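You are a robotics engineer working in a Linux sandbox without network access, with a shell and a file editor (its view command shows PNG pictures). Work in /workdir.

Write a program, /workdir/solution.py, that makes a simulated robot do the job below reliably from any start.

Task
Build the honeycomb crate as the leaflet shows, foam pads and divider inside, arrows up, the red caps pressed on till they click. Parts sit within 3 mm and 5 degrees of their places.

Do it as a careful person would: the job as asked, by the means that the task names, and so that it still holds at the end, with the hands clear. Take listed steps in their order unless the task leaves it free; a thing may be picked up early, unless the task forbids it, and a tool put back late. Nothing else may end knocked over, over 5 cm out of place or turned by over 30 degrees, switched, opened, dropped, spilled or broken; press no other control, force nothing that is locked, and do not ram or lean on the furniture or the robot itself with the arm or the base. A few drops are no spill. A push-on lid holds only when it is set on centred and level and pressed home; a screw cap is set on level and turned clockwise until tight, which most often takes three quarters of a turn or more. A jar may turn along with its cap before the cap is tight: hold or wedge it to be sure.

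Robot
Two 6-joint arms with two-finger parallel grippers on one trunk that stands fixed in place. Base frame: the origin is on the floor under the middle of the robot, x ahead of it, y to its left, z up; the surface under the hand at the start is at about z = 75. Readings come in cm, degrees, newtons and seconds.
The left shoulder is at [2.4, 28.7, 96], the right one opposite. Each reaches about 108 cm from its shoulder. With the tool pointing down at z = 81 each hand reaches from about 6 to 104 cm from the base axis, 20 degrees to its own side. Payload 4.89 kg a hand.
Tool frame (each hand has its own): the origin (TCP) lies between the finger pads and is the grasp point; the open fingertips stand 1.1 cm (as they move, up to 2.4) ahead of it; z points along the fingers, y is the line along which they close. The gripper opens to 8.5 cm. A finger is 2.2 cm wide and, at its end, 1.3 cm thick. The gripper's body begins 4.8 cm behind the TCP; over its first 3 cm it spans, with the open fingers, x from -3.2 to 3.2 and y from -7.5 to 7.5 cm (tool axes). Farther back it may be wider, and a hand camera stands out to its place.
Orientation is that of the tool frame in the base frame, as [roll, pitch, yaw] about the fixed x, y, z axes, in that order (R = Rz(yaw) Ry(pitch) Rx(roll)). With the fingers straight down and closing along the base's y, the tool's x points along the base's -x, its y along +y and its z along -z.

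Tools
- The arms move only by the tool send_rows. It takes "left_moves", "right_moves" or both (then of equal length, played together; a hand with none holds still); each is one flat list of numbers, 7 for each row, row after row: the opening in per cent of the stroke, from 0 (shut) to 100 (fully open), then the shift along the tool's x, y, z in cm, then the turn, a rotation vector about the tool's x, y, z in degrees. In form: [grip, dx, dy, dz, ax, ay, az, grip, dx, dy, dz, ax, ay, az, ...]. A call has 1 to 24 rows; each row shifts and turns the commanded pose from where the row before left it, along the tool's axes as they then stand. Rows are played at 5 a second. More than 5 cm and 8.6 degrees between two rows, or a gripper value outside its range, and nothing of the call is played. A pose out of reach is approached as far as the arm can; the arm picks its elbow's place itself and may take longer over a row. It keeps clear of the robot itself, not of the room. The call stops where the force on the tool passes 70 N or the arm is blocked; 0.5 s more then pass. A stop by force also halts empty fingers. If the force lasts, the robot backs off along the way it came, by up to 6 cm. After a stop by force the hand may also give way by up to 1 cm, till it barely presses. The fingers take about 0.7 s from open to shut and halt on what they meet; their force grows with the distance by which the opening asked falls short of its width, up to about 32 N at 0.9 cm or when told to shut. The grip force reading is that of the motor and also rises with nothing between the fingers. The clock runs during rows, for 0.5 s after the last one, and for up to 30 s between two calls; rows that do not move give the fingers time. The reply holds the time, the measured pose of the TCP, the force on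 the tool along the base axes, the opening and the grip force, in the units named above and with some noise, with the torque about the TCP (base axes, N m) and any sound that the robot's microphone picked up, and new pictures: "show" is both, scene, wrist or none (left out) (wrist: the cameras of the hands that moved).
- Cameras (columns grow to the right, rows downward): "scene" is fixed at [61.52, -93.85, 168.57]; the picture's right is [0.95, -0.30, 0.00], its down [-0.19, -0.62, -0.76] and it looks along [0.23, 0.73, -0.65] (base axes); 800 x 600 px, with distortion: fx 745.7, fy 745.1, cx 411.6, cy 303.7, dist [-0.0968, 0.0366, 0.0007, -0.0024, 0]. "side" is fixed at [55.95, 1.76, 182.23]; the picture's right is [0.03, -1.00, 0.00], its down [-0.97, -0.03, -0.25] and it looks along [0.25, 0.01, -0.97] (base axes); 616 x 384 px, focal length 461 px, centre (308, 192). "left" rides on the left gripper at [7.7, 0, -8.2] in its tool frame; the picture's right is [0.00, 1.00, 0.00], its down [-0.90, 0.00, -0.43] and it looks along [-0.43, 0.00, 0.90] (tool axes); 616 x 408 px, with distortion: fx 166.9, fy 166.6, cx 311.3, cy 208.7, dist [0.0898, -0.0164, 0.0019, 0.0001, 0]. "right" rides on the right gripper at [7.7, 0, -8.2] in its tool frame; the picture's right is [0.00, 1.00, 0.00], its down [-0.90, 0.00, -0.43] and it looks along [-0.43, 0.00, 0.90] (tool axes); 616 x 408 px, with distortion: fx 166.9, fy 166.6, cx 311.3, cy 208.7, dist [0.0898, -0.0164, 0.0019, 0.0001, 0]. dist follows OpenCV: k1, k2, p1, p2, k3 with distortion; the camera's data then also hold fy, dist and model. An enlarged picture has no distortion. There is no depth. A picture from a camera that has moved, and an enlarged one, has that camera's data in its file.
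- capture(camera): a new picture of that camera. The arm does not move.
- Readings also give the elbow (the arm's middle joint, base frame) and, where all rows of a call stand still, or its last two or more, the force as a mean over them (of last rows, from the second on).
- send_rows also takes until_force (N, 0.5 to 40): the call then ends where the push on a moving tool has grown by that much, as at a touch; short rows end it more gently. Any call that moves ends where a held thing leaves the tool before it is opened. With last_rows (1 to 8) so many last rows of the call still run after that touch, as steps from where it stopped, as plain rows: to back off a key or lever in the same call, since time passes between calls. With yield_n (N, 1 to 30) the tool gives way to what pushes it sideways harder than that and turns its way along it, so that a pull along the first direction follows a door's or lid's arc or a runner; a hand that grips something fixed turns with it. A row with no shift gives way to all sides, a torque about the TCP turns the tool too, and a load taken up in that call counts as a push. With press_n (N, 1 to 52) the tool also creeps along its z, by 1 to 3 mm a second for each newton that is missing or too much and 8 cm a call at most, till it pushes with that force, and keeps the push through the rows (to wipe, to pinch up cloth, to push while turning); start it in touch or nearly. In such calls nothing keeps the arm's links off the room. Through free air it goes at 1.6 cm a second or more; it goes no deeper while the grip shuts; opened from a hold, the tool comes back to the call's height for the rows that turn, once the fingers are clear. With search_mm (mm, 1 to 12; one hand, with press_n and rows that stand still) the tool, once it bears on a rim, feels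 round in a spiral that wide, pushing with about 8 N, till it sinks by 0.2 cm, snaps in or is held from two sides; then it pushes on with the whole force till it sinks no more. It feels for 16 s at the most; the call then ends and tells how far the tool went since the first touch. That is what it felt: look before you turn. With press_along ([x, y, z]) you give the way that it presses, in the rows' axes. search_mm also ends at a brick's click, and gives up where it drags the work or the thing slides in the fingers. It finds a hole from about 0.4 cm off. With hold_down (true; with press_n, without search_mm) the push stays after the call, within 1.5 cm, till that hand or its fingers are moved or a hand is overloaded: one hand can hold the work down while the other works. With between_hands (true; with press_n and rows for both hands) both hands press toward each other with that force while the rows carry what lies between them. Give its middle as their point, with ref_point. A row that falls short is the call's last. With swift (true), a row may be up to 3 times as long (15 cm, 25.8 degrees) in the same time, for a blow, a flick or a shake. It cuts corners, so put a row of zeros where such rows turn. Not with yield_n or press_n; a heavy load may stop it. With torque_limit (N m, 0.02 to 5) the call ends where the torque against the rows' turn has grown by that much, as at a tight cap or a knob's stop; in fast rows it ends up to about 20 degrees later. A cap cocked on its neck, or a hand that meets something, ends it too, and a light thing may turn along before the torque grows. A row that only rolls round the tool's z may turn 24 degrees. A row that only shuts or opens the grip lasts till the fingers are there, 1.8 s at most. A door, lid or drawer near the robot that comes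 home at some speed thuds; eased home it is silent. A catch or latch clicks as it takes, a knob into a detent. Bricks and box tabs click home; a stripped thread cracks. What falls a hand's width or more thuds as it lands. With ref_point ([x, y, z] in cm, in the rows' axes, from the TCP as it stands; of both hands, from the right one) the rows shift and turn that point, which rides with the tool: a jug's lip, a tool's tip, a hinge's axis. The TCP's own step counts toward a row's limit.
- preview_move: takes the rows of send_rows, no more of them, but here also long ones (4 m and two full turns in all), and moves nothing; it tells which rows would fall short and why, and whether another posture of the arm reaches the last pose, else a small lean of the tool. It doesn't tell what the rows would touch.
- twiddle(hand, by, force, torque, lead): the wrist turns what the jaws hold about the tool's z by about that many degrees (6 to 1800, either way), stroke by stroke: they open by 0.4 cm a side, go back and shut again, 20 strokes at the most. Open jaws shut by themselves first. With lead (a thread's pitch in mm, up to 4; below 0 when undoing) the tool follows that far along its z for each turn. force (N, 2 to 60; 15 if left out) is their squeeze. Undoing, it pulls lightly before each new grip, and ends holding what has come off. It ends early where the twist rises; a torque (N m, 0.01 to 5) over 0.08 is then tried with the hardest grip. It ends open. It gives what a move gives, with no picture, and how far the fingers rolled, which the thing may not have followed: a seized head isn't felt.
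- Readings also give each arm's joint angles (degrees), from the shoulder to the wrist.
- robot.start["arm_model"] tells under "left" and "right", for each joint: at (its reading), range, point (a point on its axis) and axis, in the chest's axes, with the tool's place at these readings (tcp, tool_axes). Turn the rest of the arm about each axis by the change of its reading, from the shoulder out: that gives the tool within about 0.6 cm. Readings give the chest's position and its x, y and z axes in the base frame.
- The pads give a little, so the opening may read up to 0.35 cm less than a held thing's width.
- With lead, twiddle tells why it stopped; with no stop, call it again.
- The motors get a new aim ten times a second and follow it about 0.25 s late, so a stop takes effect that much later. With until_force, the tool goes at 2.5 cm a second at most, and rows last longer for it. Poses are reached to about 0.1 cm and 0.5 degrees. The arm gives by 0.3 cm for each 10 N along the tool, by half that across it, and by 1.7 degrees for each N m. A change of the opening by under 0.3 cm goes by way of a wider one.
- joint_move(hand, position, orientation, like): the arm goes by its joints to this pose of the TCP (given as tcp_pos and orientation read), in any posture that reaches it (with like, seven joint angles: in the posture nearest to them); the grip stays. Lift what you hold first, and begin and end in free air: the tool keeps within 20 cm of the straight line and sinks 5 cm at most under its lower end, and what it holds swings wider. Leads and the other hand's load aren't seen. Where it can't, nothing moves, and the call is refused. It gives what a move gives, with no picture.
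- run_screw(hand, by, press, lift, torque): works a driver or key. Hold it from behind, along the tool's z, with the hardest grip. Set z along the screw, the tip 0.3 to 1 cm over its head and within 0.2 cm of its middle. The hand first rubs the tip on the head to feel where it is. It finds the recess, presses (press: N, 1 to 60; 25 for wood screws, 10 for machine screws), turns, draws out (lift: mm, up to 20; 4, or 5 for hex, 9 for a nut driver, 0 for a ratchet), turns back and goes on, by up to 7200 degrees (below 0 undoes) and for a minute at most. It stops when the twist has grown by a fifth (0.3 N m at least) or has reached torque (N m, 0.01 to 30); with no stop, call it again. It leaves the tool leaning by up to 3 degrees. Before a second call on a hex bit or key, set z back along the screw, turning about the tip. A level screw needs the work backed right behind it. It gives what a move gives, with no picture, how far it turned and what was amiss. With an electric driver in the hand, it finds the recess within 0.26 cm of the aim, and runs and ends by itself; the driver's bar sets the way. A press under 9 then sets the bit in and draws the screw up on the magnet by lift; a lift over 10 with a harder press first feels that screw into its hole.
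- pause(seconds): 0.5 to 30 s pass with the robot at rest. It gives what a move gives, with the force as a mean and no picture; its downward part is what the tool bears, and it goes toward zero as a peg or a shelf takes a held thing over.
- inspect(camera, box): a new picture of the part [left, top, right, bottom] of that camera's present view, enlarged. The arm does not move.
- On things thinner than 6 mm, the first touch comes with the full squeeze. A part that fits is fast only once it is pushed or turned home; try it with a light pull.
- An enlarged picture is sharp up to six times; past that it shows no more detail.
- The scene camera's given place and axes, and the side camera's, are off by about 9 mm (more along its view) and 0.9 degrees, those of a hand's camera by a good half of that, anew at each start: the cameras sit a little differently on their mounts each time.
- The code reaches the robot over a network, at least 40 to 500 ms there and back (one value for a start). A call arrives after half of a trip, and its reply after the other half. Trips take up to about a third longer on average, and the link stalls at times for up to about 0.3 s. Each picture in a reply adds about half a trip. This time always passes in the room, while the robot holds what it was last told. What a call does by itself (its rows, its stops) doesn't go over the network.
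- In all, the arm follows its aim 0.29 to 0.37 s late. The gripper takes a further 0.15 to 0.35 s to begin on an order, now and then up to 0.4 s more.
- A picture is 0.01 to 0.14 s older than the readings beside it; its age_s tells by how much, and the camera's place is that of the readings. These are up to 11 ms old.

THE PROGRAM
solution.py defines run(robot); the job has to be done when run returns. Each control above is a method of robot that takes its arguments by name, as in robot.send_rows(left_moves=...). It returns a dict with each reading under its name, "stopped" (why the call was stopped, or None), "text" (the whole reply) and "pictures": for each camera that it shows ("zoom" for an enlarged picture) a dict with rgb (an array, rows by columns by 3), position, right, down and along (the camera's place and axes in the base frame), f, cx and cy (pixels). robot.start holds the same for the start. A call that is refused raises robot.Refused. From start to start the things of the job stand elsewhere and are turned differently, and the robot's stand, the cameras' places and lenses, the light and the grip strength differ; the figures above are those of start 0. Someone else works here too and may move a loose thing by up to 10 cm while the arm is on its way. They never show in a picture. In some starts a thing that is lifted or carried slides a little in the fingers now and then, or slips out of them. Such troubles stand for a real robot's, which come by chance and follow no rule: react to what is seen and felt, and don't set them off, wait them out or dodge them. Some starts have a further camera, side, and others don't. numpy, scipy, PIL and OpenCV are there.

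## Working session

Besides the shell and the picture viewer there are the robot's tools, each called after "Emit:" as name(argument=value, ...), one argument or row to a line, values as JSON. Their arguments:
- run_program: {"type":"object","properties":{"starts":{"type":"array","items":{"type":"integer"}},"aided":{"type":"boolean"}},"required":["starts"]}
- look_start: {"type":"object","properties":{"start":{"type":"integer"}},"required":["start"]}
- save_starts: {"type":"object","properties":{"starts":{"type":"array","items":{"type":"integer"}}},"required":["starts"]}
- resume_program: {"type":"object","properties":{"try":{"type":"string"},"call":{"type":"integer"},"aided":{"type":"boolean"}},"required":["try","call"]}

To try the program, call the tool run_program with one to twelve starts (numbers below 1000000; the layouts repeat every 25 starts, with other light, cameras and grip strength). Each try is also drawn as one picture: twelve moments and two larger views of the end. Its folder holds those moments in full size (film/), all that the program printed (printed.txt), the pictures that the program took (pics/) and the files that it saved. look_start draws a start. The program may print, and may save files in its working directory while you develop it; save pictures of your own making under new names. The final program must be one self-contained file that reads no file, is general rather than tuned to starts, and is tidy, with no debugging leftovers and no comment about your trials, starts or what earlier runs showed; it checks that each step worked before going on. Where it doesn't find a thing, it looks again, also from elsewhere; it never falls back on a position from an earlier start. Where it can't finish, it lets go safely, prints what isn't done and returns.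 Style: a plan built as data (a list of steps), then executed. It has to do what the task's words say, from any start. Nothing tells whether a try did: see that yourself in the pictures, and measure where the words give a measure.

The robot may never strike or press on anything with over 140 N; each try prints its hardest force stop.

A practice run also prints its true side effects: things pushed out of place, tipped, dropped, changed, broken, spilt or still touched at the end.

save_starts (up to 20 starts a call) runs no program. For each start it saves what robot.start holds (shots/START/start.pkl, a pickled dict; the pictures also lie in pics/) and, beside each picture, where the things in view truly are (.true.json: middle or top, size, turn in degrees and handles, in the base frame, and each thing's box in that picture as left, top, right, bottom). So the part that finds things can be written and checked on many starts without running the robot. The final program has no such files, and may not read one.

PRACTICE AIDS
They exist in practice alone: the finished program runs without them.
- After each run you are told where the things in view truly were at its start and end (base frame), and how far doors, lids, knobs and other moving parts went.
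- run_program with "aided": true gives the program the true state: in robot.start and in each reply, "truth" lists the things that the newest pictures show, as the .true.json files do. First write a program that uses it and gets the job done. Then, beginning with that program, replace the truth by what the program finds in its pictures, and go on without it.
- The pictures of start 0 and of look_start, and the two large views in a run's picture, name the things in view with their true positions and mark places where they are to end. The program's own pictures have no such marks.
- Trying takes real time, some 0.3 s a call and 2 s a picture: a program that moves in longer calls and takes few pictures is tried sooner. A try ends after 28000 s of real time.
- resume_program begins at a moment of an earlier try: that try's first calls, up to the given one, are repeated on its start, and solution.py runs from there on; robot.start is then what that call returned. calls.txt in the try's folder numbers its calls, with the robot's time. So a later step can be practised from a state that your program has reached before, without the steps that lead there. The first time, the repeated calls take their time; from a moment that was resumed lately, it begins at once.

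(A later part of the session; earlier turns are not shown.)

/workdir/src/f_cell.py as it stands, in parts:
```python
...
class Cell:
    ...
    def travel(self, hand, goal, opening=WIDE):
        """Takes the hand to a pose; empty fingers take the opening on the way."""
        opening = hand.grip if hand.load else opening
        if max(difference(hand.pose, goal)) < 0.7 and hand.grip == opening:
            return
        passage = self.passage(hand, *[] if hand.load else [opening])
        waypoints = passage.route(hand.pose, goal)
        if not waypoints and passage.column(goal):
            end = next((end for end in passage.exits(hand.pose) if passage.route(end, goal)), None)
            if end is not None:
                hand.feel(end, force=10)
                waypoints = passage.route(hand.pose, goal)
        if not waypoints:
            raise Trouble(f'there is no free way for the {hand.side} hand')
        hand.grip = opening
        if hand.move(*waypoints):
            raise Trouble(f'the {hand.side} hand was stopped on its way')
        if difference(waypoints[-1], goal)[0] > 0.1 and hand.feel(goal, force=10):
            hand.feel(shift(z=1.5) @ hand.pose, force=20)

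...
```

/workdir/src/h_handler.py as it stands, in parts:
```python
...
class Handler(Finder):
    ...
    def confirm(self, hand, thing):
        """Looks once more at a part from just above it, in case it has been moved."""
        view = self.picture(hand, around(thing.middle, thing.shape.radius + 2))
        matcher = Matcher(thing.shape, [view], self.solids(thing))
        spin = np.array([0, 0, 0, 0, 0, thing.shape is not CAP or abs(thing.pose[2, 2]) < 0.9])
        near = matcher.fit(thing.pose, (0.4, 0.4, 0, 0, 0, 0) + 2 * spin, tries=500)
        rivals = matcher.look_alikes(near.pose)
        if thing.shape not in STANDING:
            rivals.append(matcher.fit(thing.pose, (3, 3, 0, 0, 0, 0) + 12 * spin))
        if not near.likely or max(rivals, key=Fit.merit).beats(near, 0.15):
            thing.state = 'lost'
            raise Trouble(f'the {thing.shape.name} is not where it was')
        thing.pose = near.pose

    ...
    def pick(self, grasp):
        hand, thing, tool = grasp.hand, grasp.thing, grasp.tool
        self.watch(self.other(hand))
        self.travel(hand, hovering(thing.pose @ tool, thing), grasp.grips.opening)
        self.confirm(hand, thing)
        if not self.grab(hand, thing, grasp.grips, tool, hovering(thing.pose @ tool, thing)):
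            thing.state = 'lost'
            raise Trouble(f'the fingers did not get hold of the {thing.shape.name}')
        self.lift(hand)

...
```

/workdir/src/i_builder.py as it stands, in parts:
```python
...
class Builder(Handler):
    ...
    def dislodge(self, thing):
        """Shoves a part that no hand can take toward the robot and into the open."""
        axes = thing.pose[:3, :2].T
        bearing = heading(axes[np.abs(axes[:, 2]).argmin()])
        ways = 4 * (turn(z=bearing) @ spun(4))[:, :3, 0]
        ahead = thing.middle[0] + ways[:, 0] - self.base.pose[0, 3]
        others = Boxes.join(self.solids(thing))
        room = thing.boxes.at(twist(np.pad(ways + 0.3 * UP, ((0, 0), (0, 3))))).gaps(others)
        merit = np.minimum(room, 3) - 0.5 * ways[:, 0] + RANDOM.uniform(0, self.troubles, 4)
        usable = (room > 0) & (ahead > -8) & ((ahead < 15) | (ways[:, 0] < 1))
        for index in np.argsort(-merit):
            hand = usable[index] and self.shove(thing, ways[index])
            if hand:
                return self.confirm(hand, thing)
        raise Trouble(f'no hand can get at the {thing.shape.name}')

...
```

```bash
cd /workdir; for n in 68 69 70 71 72 73 74 75 76 77 78 79; do echo "--$n: $(awk '/^[0-9]+ t=/{n=$1} /^== /{printf "[%s] ", $2} /^## /{s=substr($0,4,60); sub(/; trying.*/,"",s); if (s!~/DROP|^calls/) printf "%s:%s, ", n, s}' runs/035_start$n/log.txt | sed 's/the //g; s/ slipped out of fingers/ SLIP/g; s/no hand can get at/NOHAND/g; s/is not where it was/moved/g; s/there is no free way for/NOWAY/g; s/fingers did not get hold of/MISS/g; s/\[0\] \[1\] //')"; done; cat dev/cases.py
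```

```text
--68: [2] [3] 100:pad SLIP, [4] [5] [6] 270:post SLIP, [7] [8] 349:MISS post, [9] 459:  #459 right [72.97, -24.21, 106.52] [ 0.5 -0.2  0.5]  ['hea, 461:divider SLIP, [10] [11] 531:MISS long wall, [12] 598:  #598 right [68.01, 4.07, 106.66] [-0.1 -0.1  0.1]  ['heard, 600:long wall SLIP, [13] [14] 675:  #675 right [70.05, -16.2, 106.29] [ 0.5 -0.2 -0.7]  ['hear, 677:short wall SLIP, 713:  #713 right [67.26, -16.88, 105.29] [ 0.2  0.6 -0.4]  ['hea, 715:short wall SLIP, 741:NOHAND short wall, 741:NOHAND short wall, 741:NOHAND short wall, 741:NOHAND short wall, 741:NOHAND short wall, 741:Stopped: NOHAND short wall, [15] 741:NOHAND short wall, 741:NOHAND short wall, 741:NOHAND short wall, 741:NOHAND short wall, 741:NOHAND short wall, 741:NOHAND short wall, 741:NOHAND short wall, 741:Stopped: NOHAND short wall, [16] [17] 759:lid SLIP, [18] [19] [20] [21] [22] 
--69: [2] 131:pad SLIP, [3] [4] 200:MISS cap, [5] [6] 323:  #323 right [84.45, -0.26, 97.84] [-0.1  0.   0.3]  ['heard, 325:post SLIP, [7] [8] 388:NOHAND post, 388:NOHAND post, 388:NOHAND post, 388:NOHAND post, 388:NOHAND post, 388:NOHAND post, 388:NOHAND post, 388:Stopped: NOHAND post, 
--70: [2] 73:  #73 left [85.22, 19.26, 89.38] [ 0.1  0.2 -0.3] stopped in, 75:pad SLIP, [3] [4] [5] [6] [7] [8] 281:  #281 right [85.28, -9.97, 94.13] [-0.3 -0.3 -0.1]  ['heard, 283:post SLIP, 315:NOHAND post, 315:NOHAND post, 315:NOHAND post, 315:NOHAND post, 315:NOHAND post, 315:NOHAND post, 315:Stopped: NOHAND post, 
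--71: [2] [3] [4] [5] 190:post SLIP, [6] [7] 275:post SLIP, [8] 321:NOHAND post, 321:NOHAND post, 321:NOHAND post, 321:NOHAND post, 321:NOHAND post, 321:NOHAND post, 321:NOHAND post, 321:Stopped: NOHAND post, 
--72: [2] [3] 95:pad SLIP, [4] [5] [6] 265:  #265 right [87.14, -3.85, 98.75] [ 0.6  0.1 -0.6]  ['heard, 267:post SLIP, [7] [8] [9] 380:divider SLIP, 413:MISS pad, 446:  #446 right [70.98, 4.51, 84.26] [-19.5  -0.8  11.9]  [], 448:MISS pad, 481:  #481 left [70.94, 2.15, 84.14] [-20.    2.8   9.9]  [], 483:MISS pad, 519:pad SLIP, [10] [11] 612:long wall SLIP, 1109:Stopped: too many attempts have failed, [12] 1109:NOHAND long wall, 1109:NOHAND long wall, 1109:NOHAND long wall, 1109:NOHAND long wall, 1109:NOHAND long wall, 1109:NOHAND long wall, 1109:NOHAND long wall, 1109:Stopped: NOHAND long wall, [13] [14] 1130:short wall SLIP, 1171:short wall SLIP, [15] 1226:NOHAND short wall, 1226:NOHAND short wall, 1226:NOHAND short wall, 1226:NOHAND short wall, 1226:NOHAND short wall, 1226:NOHAND short wall, 1226:NOHAND short wall, 1226:Stopped: NOHAND short wall, [16] 1235:NOHAND pad, 1235:NOHAND pad, 1235:NOHAND pad, 1235:NOHAND pad, 1235:NOHAND pad, 1235:NOHAND pad, 1235:NOHAND pad, 1235:Stopped: NOHAND pad, 
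--73: [2] [3] 95:pad SLIP, [4] 193:cap SLIP, [5] [6] [7] [8] [9] 348:divider SLIP, [10] [11] [12] 473:long wall SLIP, [13] [14] [15] 585:  #585 right [72.74, -6.72, 109.96] [-0.1  0.3 -0.3]  ['hear, 587:short wall SLIP, 610:NOHAND short wall, 610:NOHAND short wall, 610:NOHAND short wall, 610:NOHAND short wall, 610:NOHAND short wall, 610:NOHAND short wall, 610:Stopped: NOHAND short wall, [16] [17] [18] [19] [20] [21] [22] 
--74: [2] [3] [4] [5] [6] [7] [8] 267:post SLIP, [9] 341:  #341 right [73.86, -13.02, 98.48] [0.  0.  0.4]  ['heard: , 343:divider SLIP, [10] [11] [12] 446:long wall SLIP, [13] [14] 508:NOHAND short wall, 508:NOHAND short wall, 508:NOHAND short wall, 508:NOHAND short wall, 508:NOHAND short wall, 508:NOHAND short wall, 508:NOHAND short wall, 508:Stopped: NOHAND short wall, [15] [16] [17] [18] [19] [20] [21] [22] 
--75: [2] [3] [4] 144:cap moved, 160:cap moved, 177:cap moved, [5] [6] [7] [8] [9] [10] [11] [12] [13] [14] [15] 493:  #493 right [70.08, -13.08, 105.44] [ 0.4 -0.5 -0.3]  ['hea, 495:short wall SLIP, 601:short wall is not to be found, 712:Stopped: short wall is not to be found, [16] [17] [18] [19] [20] [21] [22] 
--76: [2] 71:pad SLIP, [3] 118:pad SLIP, [4] [5] 256:  #256 right [78.18, -7.06, 98.95] [ 0.5  0.4 -0.2]  ['heard, 258:post SLIP, [6] 315:  #315 left [83.66, -3.87, 102.63] [-0.7  0.3 -0.6]  ['heard, 317:post SLIP, [7] [8] 396:NOHAND post, 396:NOHAND post, 396:NOHAND post, 396:NOHAND post, 396:NOHAND post, 396:NOHAND post, 396:NOHAND post, 396:Stopped: NOHAND post, 
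--77: [2] [3] [4] 160:  #160 left [90.86, 42.43, 78.5] [-2.7 -4.7 24.4]  [], [5] [6] 222:post SLIP, 255:  #255 right [85.06, -5.71, 98.82] [ 0.  -0.2 -0.4]  ['heard, 257:post SLIP, [7] [8] [9] 386:divider SLIP, [10] [11] 453:long wall SLIP, 491:long wall SLIP, 559:  #559 left [82.62, 3.69, 98.11] [-2.2 15.8 22.7]  [], 559:left hand was stopped on its way, 560:left hand was stopped on its way, 561:long wall moved, 745:NOHAND pad, 745:NOHAND pad, 745:Stopped: NOHAND pad, 
--78: [2] [3] [4] 112:cap SLIP, [5] [6] [7] 240:  #240 right [87.21, -18.7, 97.72] [ 0.6 -2.3 -1.9] stopped , 242:post SLIP, [8] [9] 317:  #317 right [74.0, -13.04, 102.93] [ 0.  -0.3  0.4]  ['hear, 319:divider SLIP, [10] [11] [12] [13] [14] 486:NOHAND short wall, 486:NOHAND short wall, 486:NOHAND short wall, 486:NOHAND short wall, 486:NOHAND short wall, 486:NOHAND short wall, 486:NOHAND short wall, 486:Stopped: NOHAND short wall, [15] 503:MISS short wall, [16] [17] [18] [19] [20] [21] [22] 
--79: [2] [3] [4] 114:cap SLIP, [5] 201:post SLIP, [6] 246:NOWAY right hand, 246:NOWAY right hand, 246:NOWAY right hand, 246:NOWAY right hand, 246:NOWAY right hand, 246:NOWAY right hand, 246:NOWAY right hand, [7] [8] 293:post moved, [9] 351:  #351 right [74.29, -7.19, 98.18] [-0.5 -0.8 -0.3]  ['heard, 353:divider SLIP, [10] [11] 428:long wall SLIP, [12] 484:long wall moved, [13] [14] 549:NOHAND short wall, 549:NOHAND short wall, 549:NOHAND short wall, 549:NOHAND short wall, 549:NOHAND short wall, 549:NOHAND short wall, 549:NOHAND short wall, 549:Stopped: NOHAND short wall, [15] 549:NOHAND short wall, 549:NOHAND short wall, 549:NOHAND short wall, 549:NOHAND short wall, 549:NOHAND short wall, 549:NOHAND short wall, 549:NOHAND short wall, 549:Stopped: NOHAND short wall, [16] [17] 568:lid SLIP, [18] [19] [20] [21] [22] 
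# drop cases: the cell's belief at a slip, the views after it, and the true poses
exec(open('/workdir/dev/rec.py').read())
import re,os
def things_of(d):
    t=d['truth'] or []; return t['things'] if isinstance(t,dict) else t
def true_pose(shape,x,views):
    R=Rotation.from_euler('zyx',[[x['yaw'],p,r] for p in range(-88,89,2) for r in range(-180,180,2)],degrees=True) if 0 else Rotation.from_euler('xyz',[[r,p,x['yaw']] for p in range(-90,91,2) for r in range(-180,180,2)],degrees=True)
    M=R.as_matrix(); M=M[np.abs(np.degrees(np.arccos(M[:,2,2].clip(-1,1)))-x['tilt'])<1.5]
    P=np.tile(np.eye(4),(len(M),1,1)); P[:,:3,:3]=M; P[:,:3,3]=x['centre']; P=P@shift(*-centre_of(shape))
    if shape is POST: P=(P[:,None]@shift(*shape.middle)@spun(4)@shift(*-shape.middle)).reshape(-1,4,4)
    m=Matcher(shape,views); p=P[np.argmax(m.rate(P,0.2))]
    return m.fit(p,(.2,.2,.2,2,2,2),tries=500)
def centre_of(shape): return shape.middle
def collect(run):
    R=Rec(run); out=[]; n=0; calls=[]
    for l in open(R.d+'/log.txt'):
        m=re.match(r'(\d+) t=',l)
        if m: n=int(m[1])
        if l.startswith('## the') and 'slipped' in l: calls.append((n,l[7:l.index(' slipped')]))
    for n,name in calls:
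        k=[k for k,s in enumerate(R.r['states']) if s['call']==n][-1]; st=R.r['states'][k]
        ids=[i for i,d in enumerate(R.r['views']) if d['call']>n][:4]; truth=[]
        for i in ids:
            for x in things_of(R.r['views'][i]):
                if not any(x['name']==u['name'] and np.linalg.norm(np.subtract(x['centre'],u['centre']))<.5 for u in truth): truth.append(x)
        poses={}; left=list(truth)
        for j,(nm,p,h,s) in sorted(enumerate(st['things']),key=lambda a:a[1][3]=='lost'):
            c=apply(p,SN[nm].middle); xs=[x for x in left if SH[x['name']] is SN[nm]]
            if not xs: continue
            x=min(xs,key=lambda x:np.linalg.norm(c-x['centre'])); d=np.linalg.norm(c-x['centre'])
            if s!='lost' and d>2.5: continue
            left.remove(x)
            if s=='lost' or d>.45: f=true_pose(SN[nm],x,[R.v(i) for i in ids]); poses[j]=f.pose; print(run[4:],n,nm,s,show(f.pose).round(1),round(f.edges,2))
        out.append(dict(run=run,k=k,call=n,name=name,views=ids,poses=poses))
    return out
def cases(): return pickle.load(open('/workdir/dev/cases.pkl','rb')) if os.path.exists('/workdir/dev/cases.pkl') else []
def case_cell(c,true=True):
    R=Rec(c['run']); cell=cell_at(R,c['k'],int(c['run'].split('start')[1])%25); lost=[t for t in cell.things if t.state=='lost'][-1]
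    if true:
        for j,p in c['poses'].items(): cell.things[j].pose=p; cell.things[j].state='loose' if cell.things[j].state=='lost' else cell.things[j].state
    return R,cell,lost
if __name__=='__main__' and len(sys.argv)>1 and sys.argv[0].endswith('cases.py'):
    old=[c for c in cases() if c['run'] not in sys.argv[1:]]
    pickle.dump(old+[c for r in sys.argv[1:] for c in collect(r)],open('/workdir/dev/cases.pkl','wb'))
```

```bash
cd /workdir; cp dev/cases.pkl /tmp/cases_old.pkl; timeout 570 python3 dev/cases.py 035_start68 035_start69 035_start70 035_start71 035_start72 035_start73 035_start74 035_start75 035_start76 035_start77 035_start78 035_start79 2>&1 | sed 's/  */ /g' | grep -v " pad lost\| cap lost"
```

```text
start68 270 long wall loose [ 79.7 -24.5 75.8 12.4 0. -90.1] 0.92
start68 270 post lost [ 86.2 -23.1 76.5 90. 19.9 180. ] 0.95
start68 461 divider lost [ 73.1 -26.7 75.1 10.8 2.3 -89.8] 0.92
start68 600 long wall lost [ 71.2 -2.9 82.3 0.3 -0.2 -90.8] 0.94
start68 677 short wall lost [ 69.5 -19.9 77.5 -89.4 -0.2 -88.5] 0.97
start68 715 short wall lost [ 67. -22.1 77.9 94. -11.9 -19.7] 0.96
start68 759 lid lost [ 77.1 22.2 84.4 -0. -49. -92.3] 0.93
start69 325 post lost [ 86. -13.8 75.9 24.8 -89. 60.5] 0.78
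start70 283 post lost [ 86.7 -11.2 76. 90.3 0.3 -90. ] 0.93
start71 190 post lost [ 78.4 -7.5 80.3 0.1 -0. -133.3] 0.91
start71 275 short wall loose [ 69.6 -26.3 75.6 0.4 -0. -90. ] 0.88
start71 275 post lost [ 70.5 -10.1 75.9 -9. -71.3 101.3] 0.92
start72 267 post lost [ 89.3 -5.7 77.2 -90.1 -0.3 -30.6] 0.87
start72 380 pad built [ 71.4 4.7 80.4 -1.7 -0.4 -90.4] 0.88
start72 380 divider lost [ 73.3 -13.3 78.9 -1.7 17.7 -93.1] 0.95
start72 612 pad built [ 78.2 4. 80.5 -1.6 0.3 -88.7] 0.6
start72 612 long wall lost [ 88.1 1. 79.5 90. -25.1 179.9] 0.91
start72 1130 pad built [ 78.6 3.9 80.2 6.4 -0. -90.1] 0.64
start72 1130 long wall built [ 90.3 10.6 78.7 -88.4 -36.5 177.2] 0.6
start72 1130 short wall lost [ 71.8 -14.1 75.4 -40.6 -0.1 5.6] 0.93
start72 1171 pad built [ 78.4 3.8 80.9 8.6 3.9 -89.2] 0.64
start72 1171 long wall built [ 90.6 0.5 78.8 87.9 -23.8 -176.4] 0.57
start72 1171 short wall lost [ 69.6 -25.6 75.7 -0.7 0.3 -89.4] 0.92
start73 348 divider lost [ 73. -24.5 75.6 -0.4 0.1 -90.5] 0.95
start73 473 short wall loose [ 69.5 -24.3 75.7 -7.8 0.4 -90. ] 0.85
start73 473 long wall lost [ 70.2 -3.5 88.3 0.4 -41.1 -90.8] 0.95
start73 587 short wall lost [ 74.3 -9.4 77.4 -89.4 -0.1 -174.4] 0.91
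start74 267 long wall loose [ 79.7 -24.5 75.9 12.6 -0.2 -90.1] 0.94
start74 267 post lost [ 87.1 -19.1 76.5 89.7 1.8 103. ] 0.92
start74 343 short wall loose [ 69.9 -24.5 76. 12.7 -0.3 -90. ] 0.88
start74 343 divider lost [ 73. -24.6 75.9 12. -0.5 -90. ] 0.94
start74 446 post built [68. -6.6 80.3 2.6 0.1 -0.5] 0.76
start74 446 long wall lost [ 68.1 5.9 87. 0.2 22.6 -90.1] 0.97
start75 495 short wall lost [ 29.5 48.2 0.5 -90.4 -0.3 -67.7] 0.88
start76 258 post loose [ 90. -15.4 76.2 19.2 2. -89.6] 0.96
start76 258 post lost [ 86.6 -15.5 77.1 -90.7 45.5 68.6] 0.82
start76 317 post lost [ 91.4 -9.3 75.9 89.8 -1. 167.5] 0.93
start77 222 post lost [ 91.6 -9.7 76.8 -90. -70.4 113.5] 0.76
start77 257 long wall loose [ 79.9 -24.5 75.6 13.4 -0.1 -89.7] 0.91
start77 257 post lost [ 84.2 -17.1 75.8 -22.7 0.2 90. ] 0.95
start77 386 divider lost [ 75.4 3.5 80.1 0.2 0.2 -89.7] 0.89
start77 453 long wall loose [ 75.8 -20.4 76.3 5.4 13.6 -91.2] 0.54
start77 453 long wall lost [ 75.4 -10.9 85.4 74.7 68.7 -16.1] 0.96
start77 491 divider built [ 75.3 4.1 80.4 2.9 0.1 -89.9] 0.76
start77 491 long wall lost [ 83.4 -0.9 85.2 62.1 -39.7 -121.2] 0.95
start78 242 post lost [ 90. -20.6 75.8 -0. -0.2 -0.3] 0.82
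start78 319 short wall loose [ 69.9 -24.5 76. 12.7 0.4 -89.9] 0.85
start78 319 divider lost [ 73.1 -24.5 76. 12.1 -0.4 -90. ] 0.9
start79 201 post loose [ 89.9 -25.5 76.1 19.1 -0.2 89.6] 0.82
start79 201 long wall loose [ 79.7 -24.5 75.9 12.3 -0.2 -90.1] 0.96
start79 201 post lost [ 85.4 -23.4 75.4 -0.1 -25.6 177.7] 0.91
start79 353 short wall loose [ 69.4 -24.2 75.8 9.9 1.5 -89.5] 0.67
start79 353 divider lost [ 73.2 -18.4 76.6 28.3 -0. -90.1] 0.9
start79 428 long wall loose [ 76.4 -20.6 75.9 11.9 -0.3 -90. ] 0.73
start79 428 long wall lost [ 79.5 -29.6 77. 26. 11. -84.6] 0.96
start79 568 lid lost [ 75.2 4.1 90.3 0. 0. -90. ] 0.94
```

```bash
cd /workdir; wc -l src/*.py; cat dev/build.sh; ls runs | tail -15; ls dev
```

```text
   178 src/a_geometry.py
   241 src/b_parts.py
   405 src/c_vision.py
   205 src/d_hands.py
   100 src/e_grips.py
   480 src/f_cell.py
   185 src/g_choice.py
   296 src/h_handler.py
   277 src/i_builder.py
    47 src/j_plan.py
  2414 total
#!/bin/bash
cd /workdir
if [ "$1" = final ]; then cat src/[a-z]_*.py > solution.py; else cat src/[a-z]_*.py dev/wrap.py > solution.py; fi
python3 -c "import ast;ast.parse(open('solution.py').read())" && wc -l solution.py
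032_start64
033_start0
034_start0
035_start68
035_start69
035_start70
035_start71
035_start72
035_start73
035_start74
035_start75
035_start76
035_start77
035_start78
035_start79
build.sh
cams0.pkl
cases.pkl
cases.py
drop.py
ed.py
fake.py
hov.py
kin.py
kin2.py
lg.sh
lib0.py
lib1.py
meas1.py
mech1.py
mech2.py
mont.py
rec.py
res.py
sm.sh
t.py
tr.py
vis0.py
wrap.py
x1.py
```

```bash
cd /workdir; cat src/a_geometry.py src/b_parts.py
```

```text
"""Builds the honeycomb crate: pads, posts, divider, walls, lid and caps, in the leaflet's order.

The parts are found by fitting their drawn shapes to the pictures of the hand cameras, which are
first calibrated on the crate's base. Lengths are in cm, angles in degrees, forces in N.
"""
import itertools
import math
import os
from contextlib import suppress
from dataclasses import dataclass, field, replace
from functools import cached_property, partial

os.environ.setdefault('OPENBLAS_NUM_THREADS', '1')

import cv2
import numpy as np
from scipy.ndimage import gaussian_filter1d
from scipy.optimize import least_squares
from scipy.spatial import ConvexHull
from scipy.spatial.transform import Rotation

RANDOM = np.random.default_rng(0)
UP = np.array([0.0, 0.0, 1.0])
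SIGNS = list(itertools.product((1, -1), repeat=2))


class Trouble(Exception):
    """Something did not go as planned: the message says what, and the weight how gravely."""

    def __init__(self, message, weight=1):
        super().__init__(message)
        self.weight = weight


# ---------------------------------------------------------------- frames and boxes

def twist(steps):
    """Frames from rows of a shift and a rotation vector."""
    steps = np.asarray(steps, float)
    out = np.tile(np.eye(4), steps.shape[:-1] + (1, 1))
    out[..., :3, 3] = steps[..., :3]
    turns = Rotation.from_rotvec(steps[..., 3:].reshape(-1, 3), degrees=True)
    out[..., :3, :3] = turns.as_matrix().reshape(out[..., :3, :3].shape)
    return out


def shift(x=0.0, y=0.0, z=0.0):
    return twist([x, y, z, 0, 0, 0])


def turn(x=0.0, y=0.0, z=0.0):
    return twist([0, 0, 0, x, y, z])


def inv(frames):
    return np.linalg.inv(frames)


def apply(frame, points):
    return np.asarray(points, float) @ frame[:3, :3].T + frame[:3, 3]


def rotation_vector(frame):
    return Rotation.from_matrix(frame[:3, :3]).as_rotvec(degrees=True)


def difference(a, b):
    """How far, and by what angle, two frames differ."""
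    return np.linalg.norm(a[:3, 3] - b[:3, 3]), np.linalg.norm(rotation_vector(inv(a) @ b))


def between(a, b, step, angle):
    """Evenly spaced frames after a, up to and including b."""
    length, swing = difference(a, b)
    count = max(1, math.ceil(max(length / step, swing / angle)))
    share = np.arange(1, count + 1)[:, None] / count
    out = a @ twist(share * np.r_[0, 0, 0, rotation_vector(inv(a) @ b)])
    out[:, :3, 3] = a[:3, 3] + share * (b[:3, 3] - a[:3, 3])
    return out


def midway(a, b):
    out = a @ turn(*rotation_vector(inv(a) @ b) / 2)
    out[:3, 3] = (a[:3, 3] + b[:3, 3]) / 2
    return out


def lifted(heights):
    return twist(np.outer(heights, (0, 0, 1, 0, 0, 0)))


def spun(count):
    """So many even turns about z."""
    return twist(np.outer(np.arange(count) * 360 / count, (0, 0, 0, 0, 0, 1)))


def unit(vectors):
    return vectors / np.maximum(np.linalg.norm(vectors, axis=-1, keepdims=True), 1e-9)


def framed(points, directions):
    """Frames at the points, with their x along the directions."""
    aside = unit(np.cross(directions, (0.31, 0.47, 0.83)))
    frames = np.tile(np.eye(4), (len(points), 1, 1))
    frames[:, :3] = np.stack([directions, aside, np.cross(directions, aside), points], 2)
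    return frames


def tilt_of(frame):
    return math.degrees(math.acos(np.clip(frame[2, 2], -1, 1)))


def heading(vector):
    return math.degrees(math.atan2(vector[1], vector[0]))


def leaning(azimuth, tilt):
    """The tool pointing down and leaning toward azimuth, with its camera on the low side."""
    return turn(z=azimuth) @ turn(y=180 - tilt)


@dataclass
class Boxes:
    """Oriented boxes: their frames and half sizes."""
    frames: np.ndarray
    half: np.ndarray

    @staticmethod
    def spanning(*spans):
        """Boxes along the axes, each given as x0, x1, y0, y1, z0, z1."""
        spans = np.array(spans, float).reshape(-1, 3, 2)
        middles = np.c_[spans.mean(2), np.zeros((len(spans), 3))]
        return Boxes(twist(middles), np.abs(spans[..., 1] - spans[..., 0]) / 2)

    @staticmethod
    def join(groups):
        return Boxes(np.concatenate([group.frames for group in groups], -3),
                     np.concatenate([group.half for group in groups]))

    def at(self, poses):
        return Boxes(poses[..., None, :, :] @ self.frames, self.half)

    def corners(self):
        signs = np.array(list(itertools.product((1, -1), repeat=3)))
        local = self.half[:, None] * signs
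        return (local @ self.frames[:, :3, :3].swapaxes(1, 2) + self.frames[:, None, :3, 3])

    def gaps(self, other, far=5.0):
        """For each pose of these boxes, a lower bound of their distance from the others."""
        frames = self.frames.reshape(-1, len(self.half), 4, 4)
        extent = np.einsum('pbij,bj->pbi', np.abs(frames[..., :3, :3]), self.half)
        other_extent = np.einsum('bij,bj->bi', np.abs(other.frames[:, :3, :3]), other.half)
        apart = np.abs(frames[:, :, None, :3, 3] - other.frames[:, :3, 3])
        pose, i, j = np.nonzero((apart - extent[:, :, None] - other_extent).max(-1) < far)
        a, b = frames[pose, i], other.frames[j]
        axes_a, axes_b = a[:, :3, :3].swapaxes(1, 2), b[:, :3, :3].swapaxes(1, 2)
        crossed = np.cross(axes_a[:, :, None], axes_b[:, None]).reshape(-1, 9, 3)
        axes = np.concatenate([axes_a, axes_b, unit(crossed)], 1)
        gap = np.abs(axes @ (b[:, :3, 3:] - a[:, :3, 3:]))
        gap -= np.abs(axes @ a[:, :3, :3]) @ self.half[i][..., None]
        gap -= np.abs(axes @ b[:, :3, :3]) @ other.half[j][..., None]
        gap[np.linalg.norm(axes, axis=2) < 0.5] = -np.inf
        out = np.full(len(frames), far)
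        np.minimum.at(out, pose, gap.max((1, 2), initial=-np.inf))
        return out

    def first_hits(self, eye, rays, grow=0.0):
        """In how many of its own lengths each ray from the eye meets a box."""
        nearest = np.full(len(rays), np.inf)
        for frame, half in zip(self.frames, self.half + grow):
            start = (eye - frame[:3, 3]) @ frame[:3, :3]
            along = frame[:3, :3].T @ rays.T + 1e-12
            one, two = (-half - start)[:, None] / along, (half - start)[:, None] / along
            enter, leave = np.minimum(one, two).max(0), np.maximum(one, two).min(0)
            nearest = np.where((0 < enter) & (enter < leave), np.minimum(nearest, enter), nearest)
        return nearest


# ---------------------------------------------------------------- the kit

DECK_HEIGHT = 5.3           # top of the base above the bench
HOLDER_HEIGHT = 0.8         # the rack's and the post holder's floor above the bench
PEG_X, PEG_Y = 10.5, 7.2    # the pegs, from the middle of the base
PEG_HEIGHT = 2.4
RAIL_HEIGHT = 1.6
WALL_HEIGHT = 9.95
PIN_TOP = 12.7
LID_THICKNESS = 1.5
PAD_OFFSET = 3.7


def block(x0, x1, y0, y1, z0, z1):
    return list(itertools.product((x0, x1), (y0, y1), (z0, z1)))


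def barrel(*rings, sides=24):
    """A round body from rings of radius and height."""
    angles = np.arange(sides) * 2 * math.pi / sides
    return [(r * math.cos(a), r * math.sin(a), z) for r, z in rings for a in angles]


def outline(corners, normal):
    """The lines of a figure that is drawn on a face."""
    return [(a, b, normal) for a, b in zip(corners, corners[1:] + corners[:1])]


def square(x, y, half, z):
    return [(x + i * half, y + j * half, z) for i, j in ((1, 1), (-1, 1), (-1, -1), (1, -1))]


class Shape:
    """A kind of part: points on its edges and faces to see it by, and boxes to keep clear of."""

    def __init__(self, name, colour, bodies, solids, spacing, lines=(), turns=2):
        self.name, self.colour, self.turns = name, colour, turns
        self.solids, self.core = Boxes.spanning(*solids), Boxes.spanning(solids[0])
        self.foot = Boxes.spanning((*solids[0][:5], min(solids[0][5], 3)))
        self.hulls = [ConvexHull(np.array(body, float)) for body in bodies]
        self.vertices = np.concatenate([hull.points for hull in self.hulls])
        low, high = self.vertices.min(0), self.vertices.max(0)
        self.middle, self.size = (low + high) / 2, high - low
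        self.radius = np.linalg.norm(self.size) / 2
        edges = [edge for hull in self.hulls for edge in self.edges_of(hull)]
        edges += [(np.array(a), np.array(b), normal, normal, True) for a, b, normal in lines]
        samples = []
        for a, b, left, right, sharp in edges:
            count = max(1, round(np.linalg.norm(b - a) / spacing))
            samples += [np.r_[a + (b - a) * (i + 0.5) / count, unit(b - a), left, right, sharp]
                        for i in range(count)]
        samples = RANDOM.permutation(samples)
        self.points, self.along, self.left, self.right = np.split(samples[:, :12], 4, axis=1)
        self.sharp, self.drawn = samples[:, 12] > 0, (self.left == self.right).all(1)
        self.coats = [self.coat(colour, 56)]
        self.halo = None        # points around a bright part, where the pictures are darker
        self.marks = None       # dark and light points, and their normals, that tell up from down
        self.proof = 0.78, 0.5  # the shares of edges and colour by which it is surely known

    @staticmethod
    def edges_of(hull):
        for face, neighbours in enumerate(hull.neighbors):
            for other in neighbours[neighbours > face]:
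                left, right = hull.equations[[face, other], :3]
                if left @ right < 0.9999:
                    a, b = hull.points[np.intersect1d(*hull.simplices[[face, other]])]
                    yield a, b, left, right, left @ right < 0.4

    def coat(self, colour, count, weight=lambda at, normal: 1):
        """A colour, with points on the faces that have it, and their normals."""
        corners = np.concatenate([hull.points[hull.simplices] for hull in self.hulls])
        normals = np.concatenate([hull.equations[:, :3] for hull in self.hulls])
        sides = corners[:, 1:] - corners[:, :1]
        area = np.linalg.norm(np.cross(sides[:, 0], sides[:, 1]), axis=1)
        area *= weight(corners.mean(1), normals)
        faces = np.searchsorted(area.cumsum(), (np.arange(count) + 0.5) / count * area.sum())
        points = np.einsum('nk,nkj->nj', RANDOM.dirichlet((1, 1, 1), count), corners[faces])
        return colour, points, normals[faces]

    def alike(self, pose):
        """The pose and those that look the same."""
        return pose @ spun(self.turns)

    def tipped(self, pose, x=0, y=0):
        """The pose turned about the part's middle."""
        return pose @ shift(*self.middle) @ turn(x, y) @ shift(*-self.middle)

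    def upright(self, pose):
        return self.tipped(pose, 180) if pose[2, 2] < 0 else pose

    def lying(self, attitude):
        """The pose in which the part, so turned, stands on the floor with its middle over 0."""
        x, y, _ = apply(attitude, self.middle)
        return shift(-x, -y, -apply(attitude, self.vertices)[:, 2].min()) @ attitude

    def sits(self, pose, goal):
        """Whether the part is as low and as level at the pose as at the goal."""
        height = apply(pose, self.middle)[2] - apply(goal, self.middle)[2]
        return height < 0.35 and tilt_of(inv(goal) @ pose) < max(4, 25 / self.radius)

    def distances(self, poses, pose):
        """How far the part's corners are, at each of the poses, from where they are at one."""
        corners = np.c_[self.solids.corners()[0], np.ones(8)].T
        return np.min([np.linalg.norm((poses - same)[:, :3] @ corners, axis=1).max(1)
                       for same in self.alike(pose)], axis=0)

    def laid_along(self, frames, count):
        """For each frame, so many random poses with one of the part's edges along its x."""
        edges = inv(framed(self.points, self.along)[~self.drawn]).astype(np.float32)
        rolls = twist(np.outer(np.arange(0, 360, 2), (0, 0, 0, 1, 0, 0)))
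        rolls = np.r_[rolls, rolls @ turn(z=180)].astype(np.float32)
        frames = frames.astype(np.float32).repeat(count, 0)
        return frames @ RANDOM.choice(rolls, len(frames)) @ RANDOM.choice(edges, len(frames))

    def hides(self, eye, points):
        """Which of its own points the shape hides from an eye given in its own frame."""
        hidden = np.zeros(len(points), bool)
        for hull in self.hulls:
            normals, offsets = hull.equations[:, :3], hull.equations[:, 3] + 0.02
            rate = (points - eye) @ normals.T + 1e-12
            cross = -(normals @ eye + offsets) / rate
            enter = np.where(rate < 0, cross, 0).max(1)
            hidden |= enter < np.where(rate > 0, cross, 1).min(1).clip(max=1)
        return hidden


def make_base():
    pegs = [(x * PEG_X - 0.54, x * PEG_X + 0.54, y * PEG_Y - 0.54, y * PEG_Y + 0.54, 0, 2.0)
            for x, y in SIGNS]
    rails = [(-7, 7, 0.57 * side, 0.86 * side, 0, RAIL_HEIGHT) for side in (1, -1)]
    bodies = [block(-12.5, 12.5, -9.2, 9.2, -0.02, 0)]
    bodies += [block(*rail[:5], 1.25) + block(-7, 7, 0.94 * rail[3], *rail[3:]) for rail in rails]
    bodies += [block(*peg) + square(x * PEG_X, y * PEG_Y, 0.32, PEG_HEIGHT)
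               for peg, (x, y) in zip(pegs, SIGNS)]
    solids = [(-12.5, 12.5, -9.2, 9.2, -DECK_HEIGHT, 0), (-14, 14, -10.7, 10.7, -DECK_HEIGHT, -3)]
    solids += rails + [peg[:5] + (PEG_HEIGHT,) for peg in pegs]
    shape = Shape('base', 'card', bodies, solids, 0.6)
    shape.coats = [shape.coat('card', 32, lambda at, normal: (at[:, 2] < 0.1) * normal[:, 2] > 0)]
    return shape


def make_post():
    """Its channels open toward +x and +y."""
    core = (-1, 1, -1, 1, 0, WALL_HEIGHT)
    bodies = [block(*core), barrel((0.5, WALL_HEIGHT), (0.5, 12.2), (0.28, PIN_TOP), sides=16)]
    for side in (1, -1):
        section = [(0.6, 0), (0.85, 0), (0.85, WALL_HEIGHT), (0.78, WALL_HEIGHT), (0.6, 9.35)]
        flange = [(out, side * across, z) for out in (1, 2.1) for across, z in section]
        bodies += [flange, [(y, x, z) for x, y, z in flange]]
    solids = [core, (-0.5, 0.5, -0.5, 0.5, WALL_HEIGHT, PIN_TOP),
              (1, 2.1, -0.85, 0.85, 0, WALL_HEIGHT), (-0.85, 0.85, 1, 2.1, 0, WALL_HEIGHT)]
    return Shape('post', 'blue', bodies, solids, 0.6, turns=1)


def make_board(name, colour, length, height, lines=()):
    span = (-length / 2, length / 2, -0.5, 0.5, 0, height)
    shape = Shape(name, 'card', [block(*span)], [span], 0.5, lines)
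    shape.coats = [shape.coat(colour, 28, lambda at, normal: np.abs(normal[:, 1])),
                   shape.coat('card', 28, lambda at, normal: 1 - np.abs(normal[:, 1]))]
    shape.proof = 0.82, 0.5
    return shape


def make_wall(name, length):
    """A board with two arrows over a bar printed on both faces."""
    half = [(0.28, 3.7), (0.28, 6.35), (0.88, 6.35)]
    arrow = [*half, (0, 8.15), *[(-x, z) for x, z in half[::-1]]]
    figures = [[(x + aside, z) for x, z in arrow] for aside in (1.1, -1.1)]
    figures += [[(2.08, 2.8), (2.08, 3.33), (-2.08, 3.33), (-2.08, 2.8)]]
    lines = [line for figure in figures for side in (1, -1)
             for line in outline([(x, 0.5 * side, z) for x, z in figure], (0, side, 0))]
    shape = make_board(name, 'card', length, WALL_HEIGHT, lines)
    ink = np.array([(x, y, z) for y in (0.5, -0.5) for x, z in
                    ((1.1, 7.45), (-1.1, 7.45), (0, 3.06), (1.85, 3.06), (-1.85, 3.06))])
    shape.marks = ink, ink * (1, 1, -1) + WALL_HEIGHT * UP, ink * (0, 2, 0)
    return shape


def make_lid():
    plate = (-12.5, 12.5, -9.2, 9.2, 0, LID_THICKNESS)
    handle = (-6, 6, -2, 2, LID_THICKNESS, 4.5)
    holes = [line for x, y in SIGNS
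             for line in outline(square(x * PEG_X, y * PEG_Y, 0.62, LID_THICKNESS), UP)]
    return Shape('lid', 'card', [block(*plate), block(*handle)], [plate, handle], 0.6, holes)


def make_pad():
    plan = [(6.83, 2.4), (7.69, 2.12), (7.98, 1.25)]
    rings = [(0.1, 0.0), (0.0, 0.4), (0.0, 1.6), (0.09, 1.95)]
    body = [(i * (x - inset), j * (y - inset), z)
            for x, y in plan for inset, z in rings for i, j in SIGNS]
    shape = Shape('pad', 'pale', [body], [(-8, 8, -2.4, 2.4, 0, 2)], 0.4)
    shape.coats = [shape.coat('pale', 24, lambda at, normal: np.abs(normal[:, 2]))]
    shape.halo = np.array([(x, y, 1) for x in range(-7, 8, 2) for y in (3.8, -3.8)]
                          + [(x, y, 1) for x in (9.4, -9.4) for y in (-1.5, 0, 1.5)])
    shape.sharp[:], shape.proof = False, (0.62, 0.85)
    return shape


def make_cap():
    body = barrel((1.39, 0), (1.39, 1.73), (1.2, 1.8))
    hole = outline(barrel((0.58, 0), sides=12), -UP)
    shape = Shape('cap', 'red', [body], [(-1.3, 1.3, -1.3, 1.3, 0, 1.8)], 0.25, hole, turns=24)
    shape.core = shape.foot = Boxes.spanning((-0.98, 0.98, -0.98, 0.98, 0, 1.8))
    ring = np.array(barrel((1, 0), sides=6))
    shape.marks = 0.25 * ring, ring, np.tile(-UP, (6, 1))
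    return shape


BASE, POST, LID, PAD, CAP = make_base(), make_post(), make_lid(), make_pad(), make_cap()
DIVIDER = make_board('divider', 'pale', 19.6, 8.5)
LONG_WALL, SHORT_WALL = make_wall('long wall', 18.9), make_wall('short wall', 12.3)
BOARDS = (DIVIDER, LONG_WALL, SHORT_WALL)
STANDING = (POST, *BOARDS)  # these wait upright, in a holder and a rack


# ---------------------------------------------------------------- the robot's body

CAMERA = shift(7.7, 0, -8.2) @ turn(y=-25.47) @ turn(z=90)


def fingertip(opening):
    """How far the fingertips stand ahead of the TCP."""
    return math.sqrt(5.7 ** 2 - (opening / 2 - 0.6) ** 2) - 3.3


def gripper_boxes(opening):
    face, tip = opening / 2, fingertip(opening)
    swing = math.degrees(math.asin((face - 0.6) / 5.7))
    finger = Boxes.join([
        Boxes.spanning((-1.1, 1.1, face, face + 0.72, tip - 3.75, tip),
                       (-0.9, 0.9, face, face + 1.3, tip - 3.75, tip - 0.9),
                       (-1.4, 1.4, face, face + 3.1, tip - 5.0, tip - 3.35),
                       (-1.4, 1.4, 4.3, 7.5, -9, -3.4)),
        Boxes.spanning((-1.8, 1.8, -0.5, 0.6, 0, 6)).at(shift(0, 1.32, -7.2) @ turn(x=-swing))])
    body = Boxes.spanning((-2, 2, -3.4, 3.4, -5.9, -4.8), (-3.2, 3.2, -4.3, 4.3, -8, -5.9),
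                          (-3.7, 3.7, -3.7, 3.7, -29, -8), (-5.6, 0, -2, 2, -12.3, -8.1))
    housing = Boxes.spanning((-2.3, 2.3, -1.3, 1.3, -3.2, -0.2)).at(CAMERA)
    return Boxes.join([finger, finger.at(turn(z=180)), body, housing])
```

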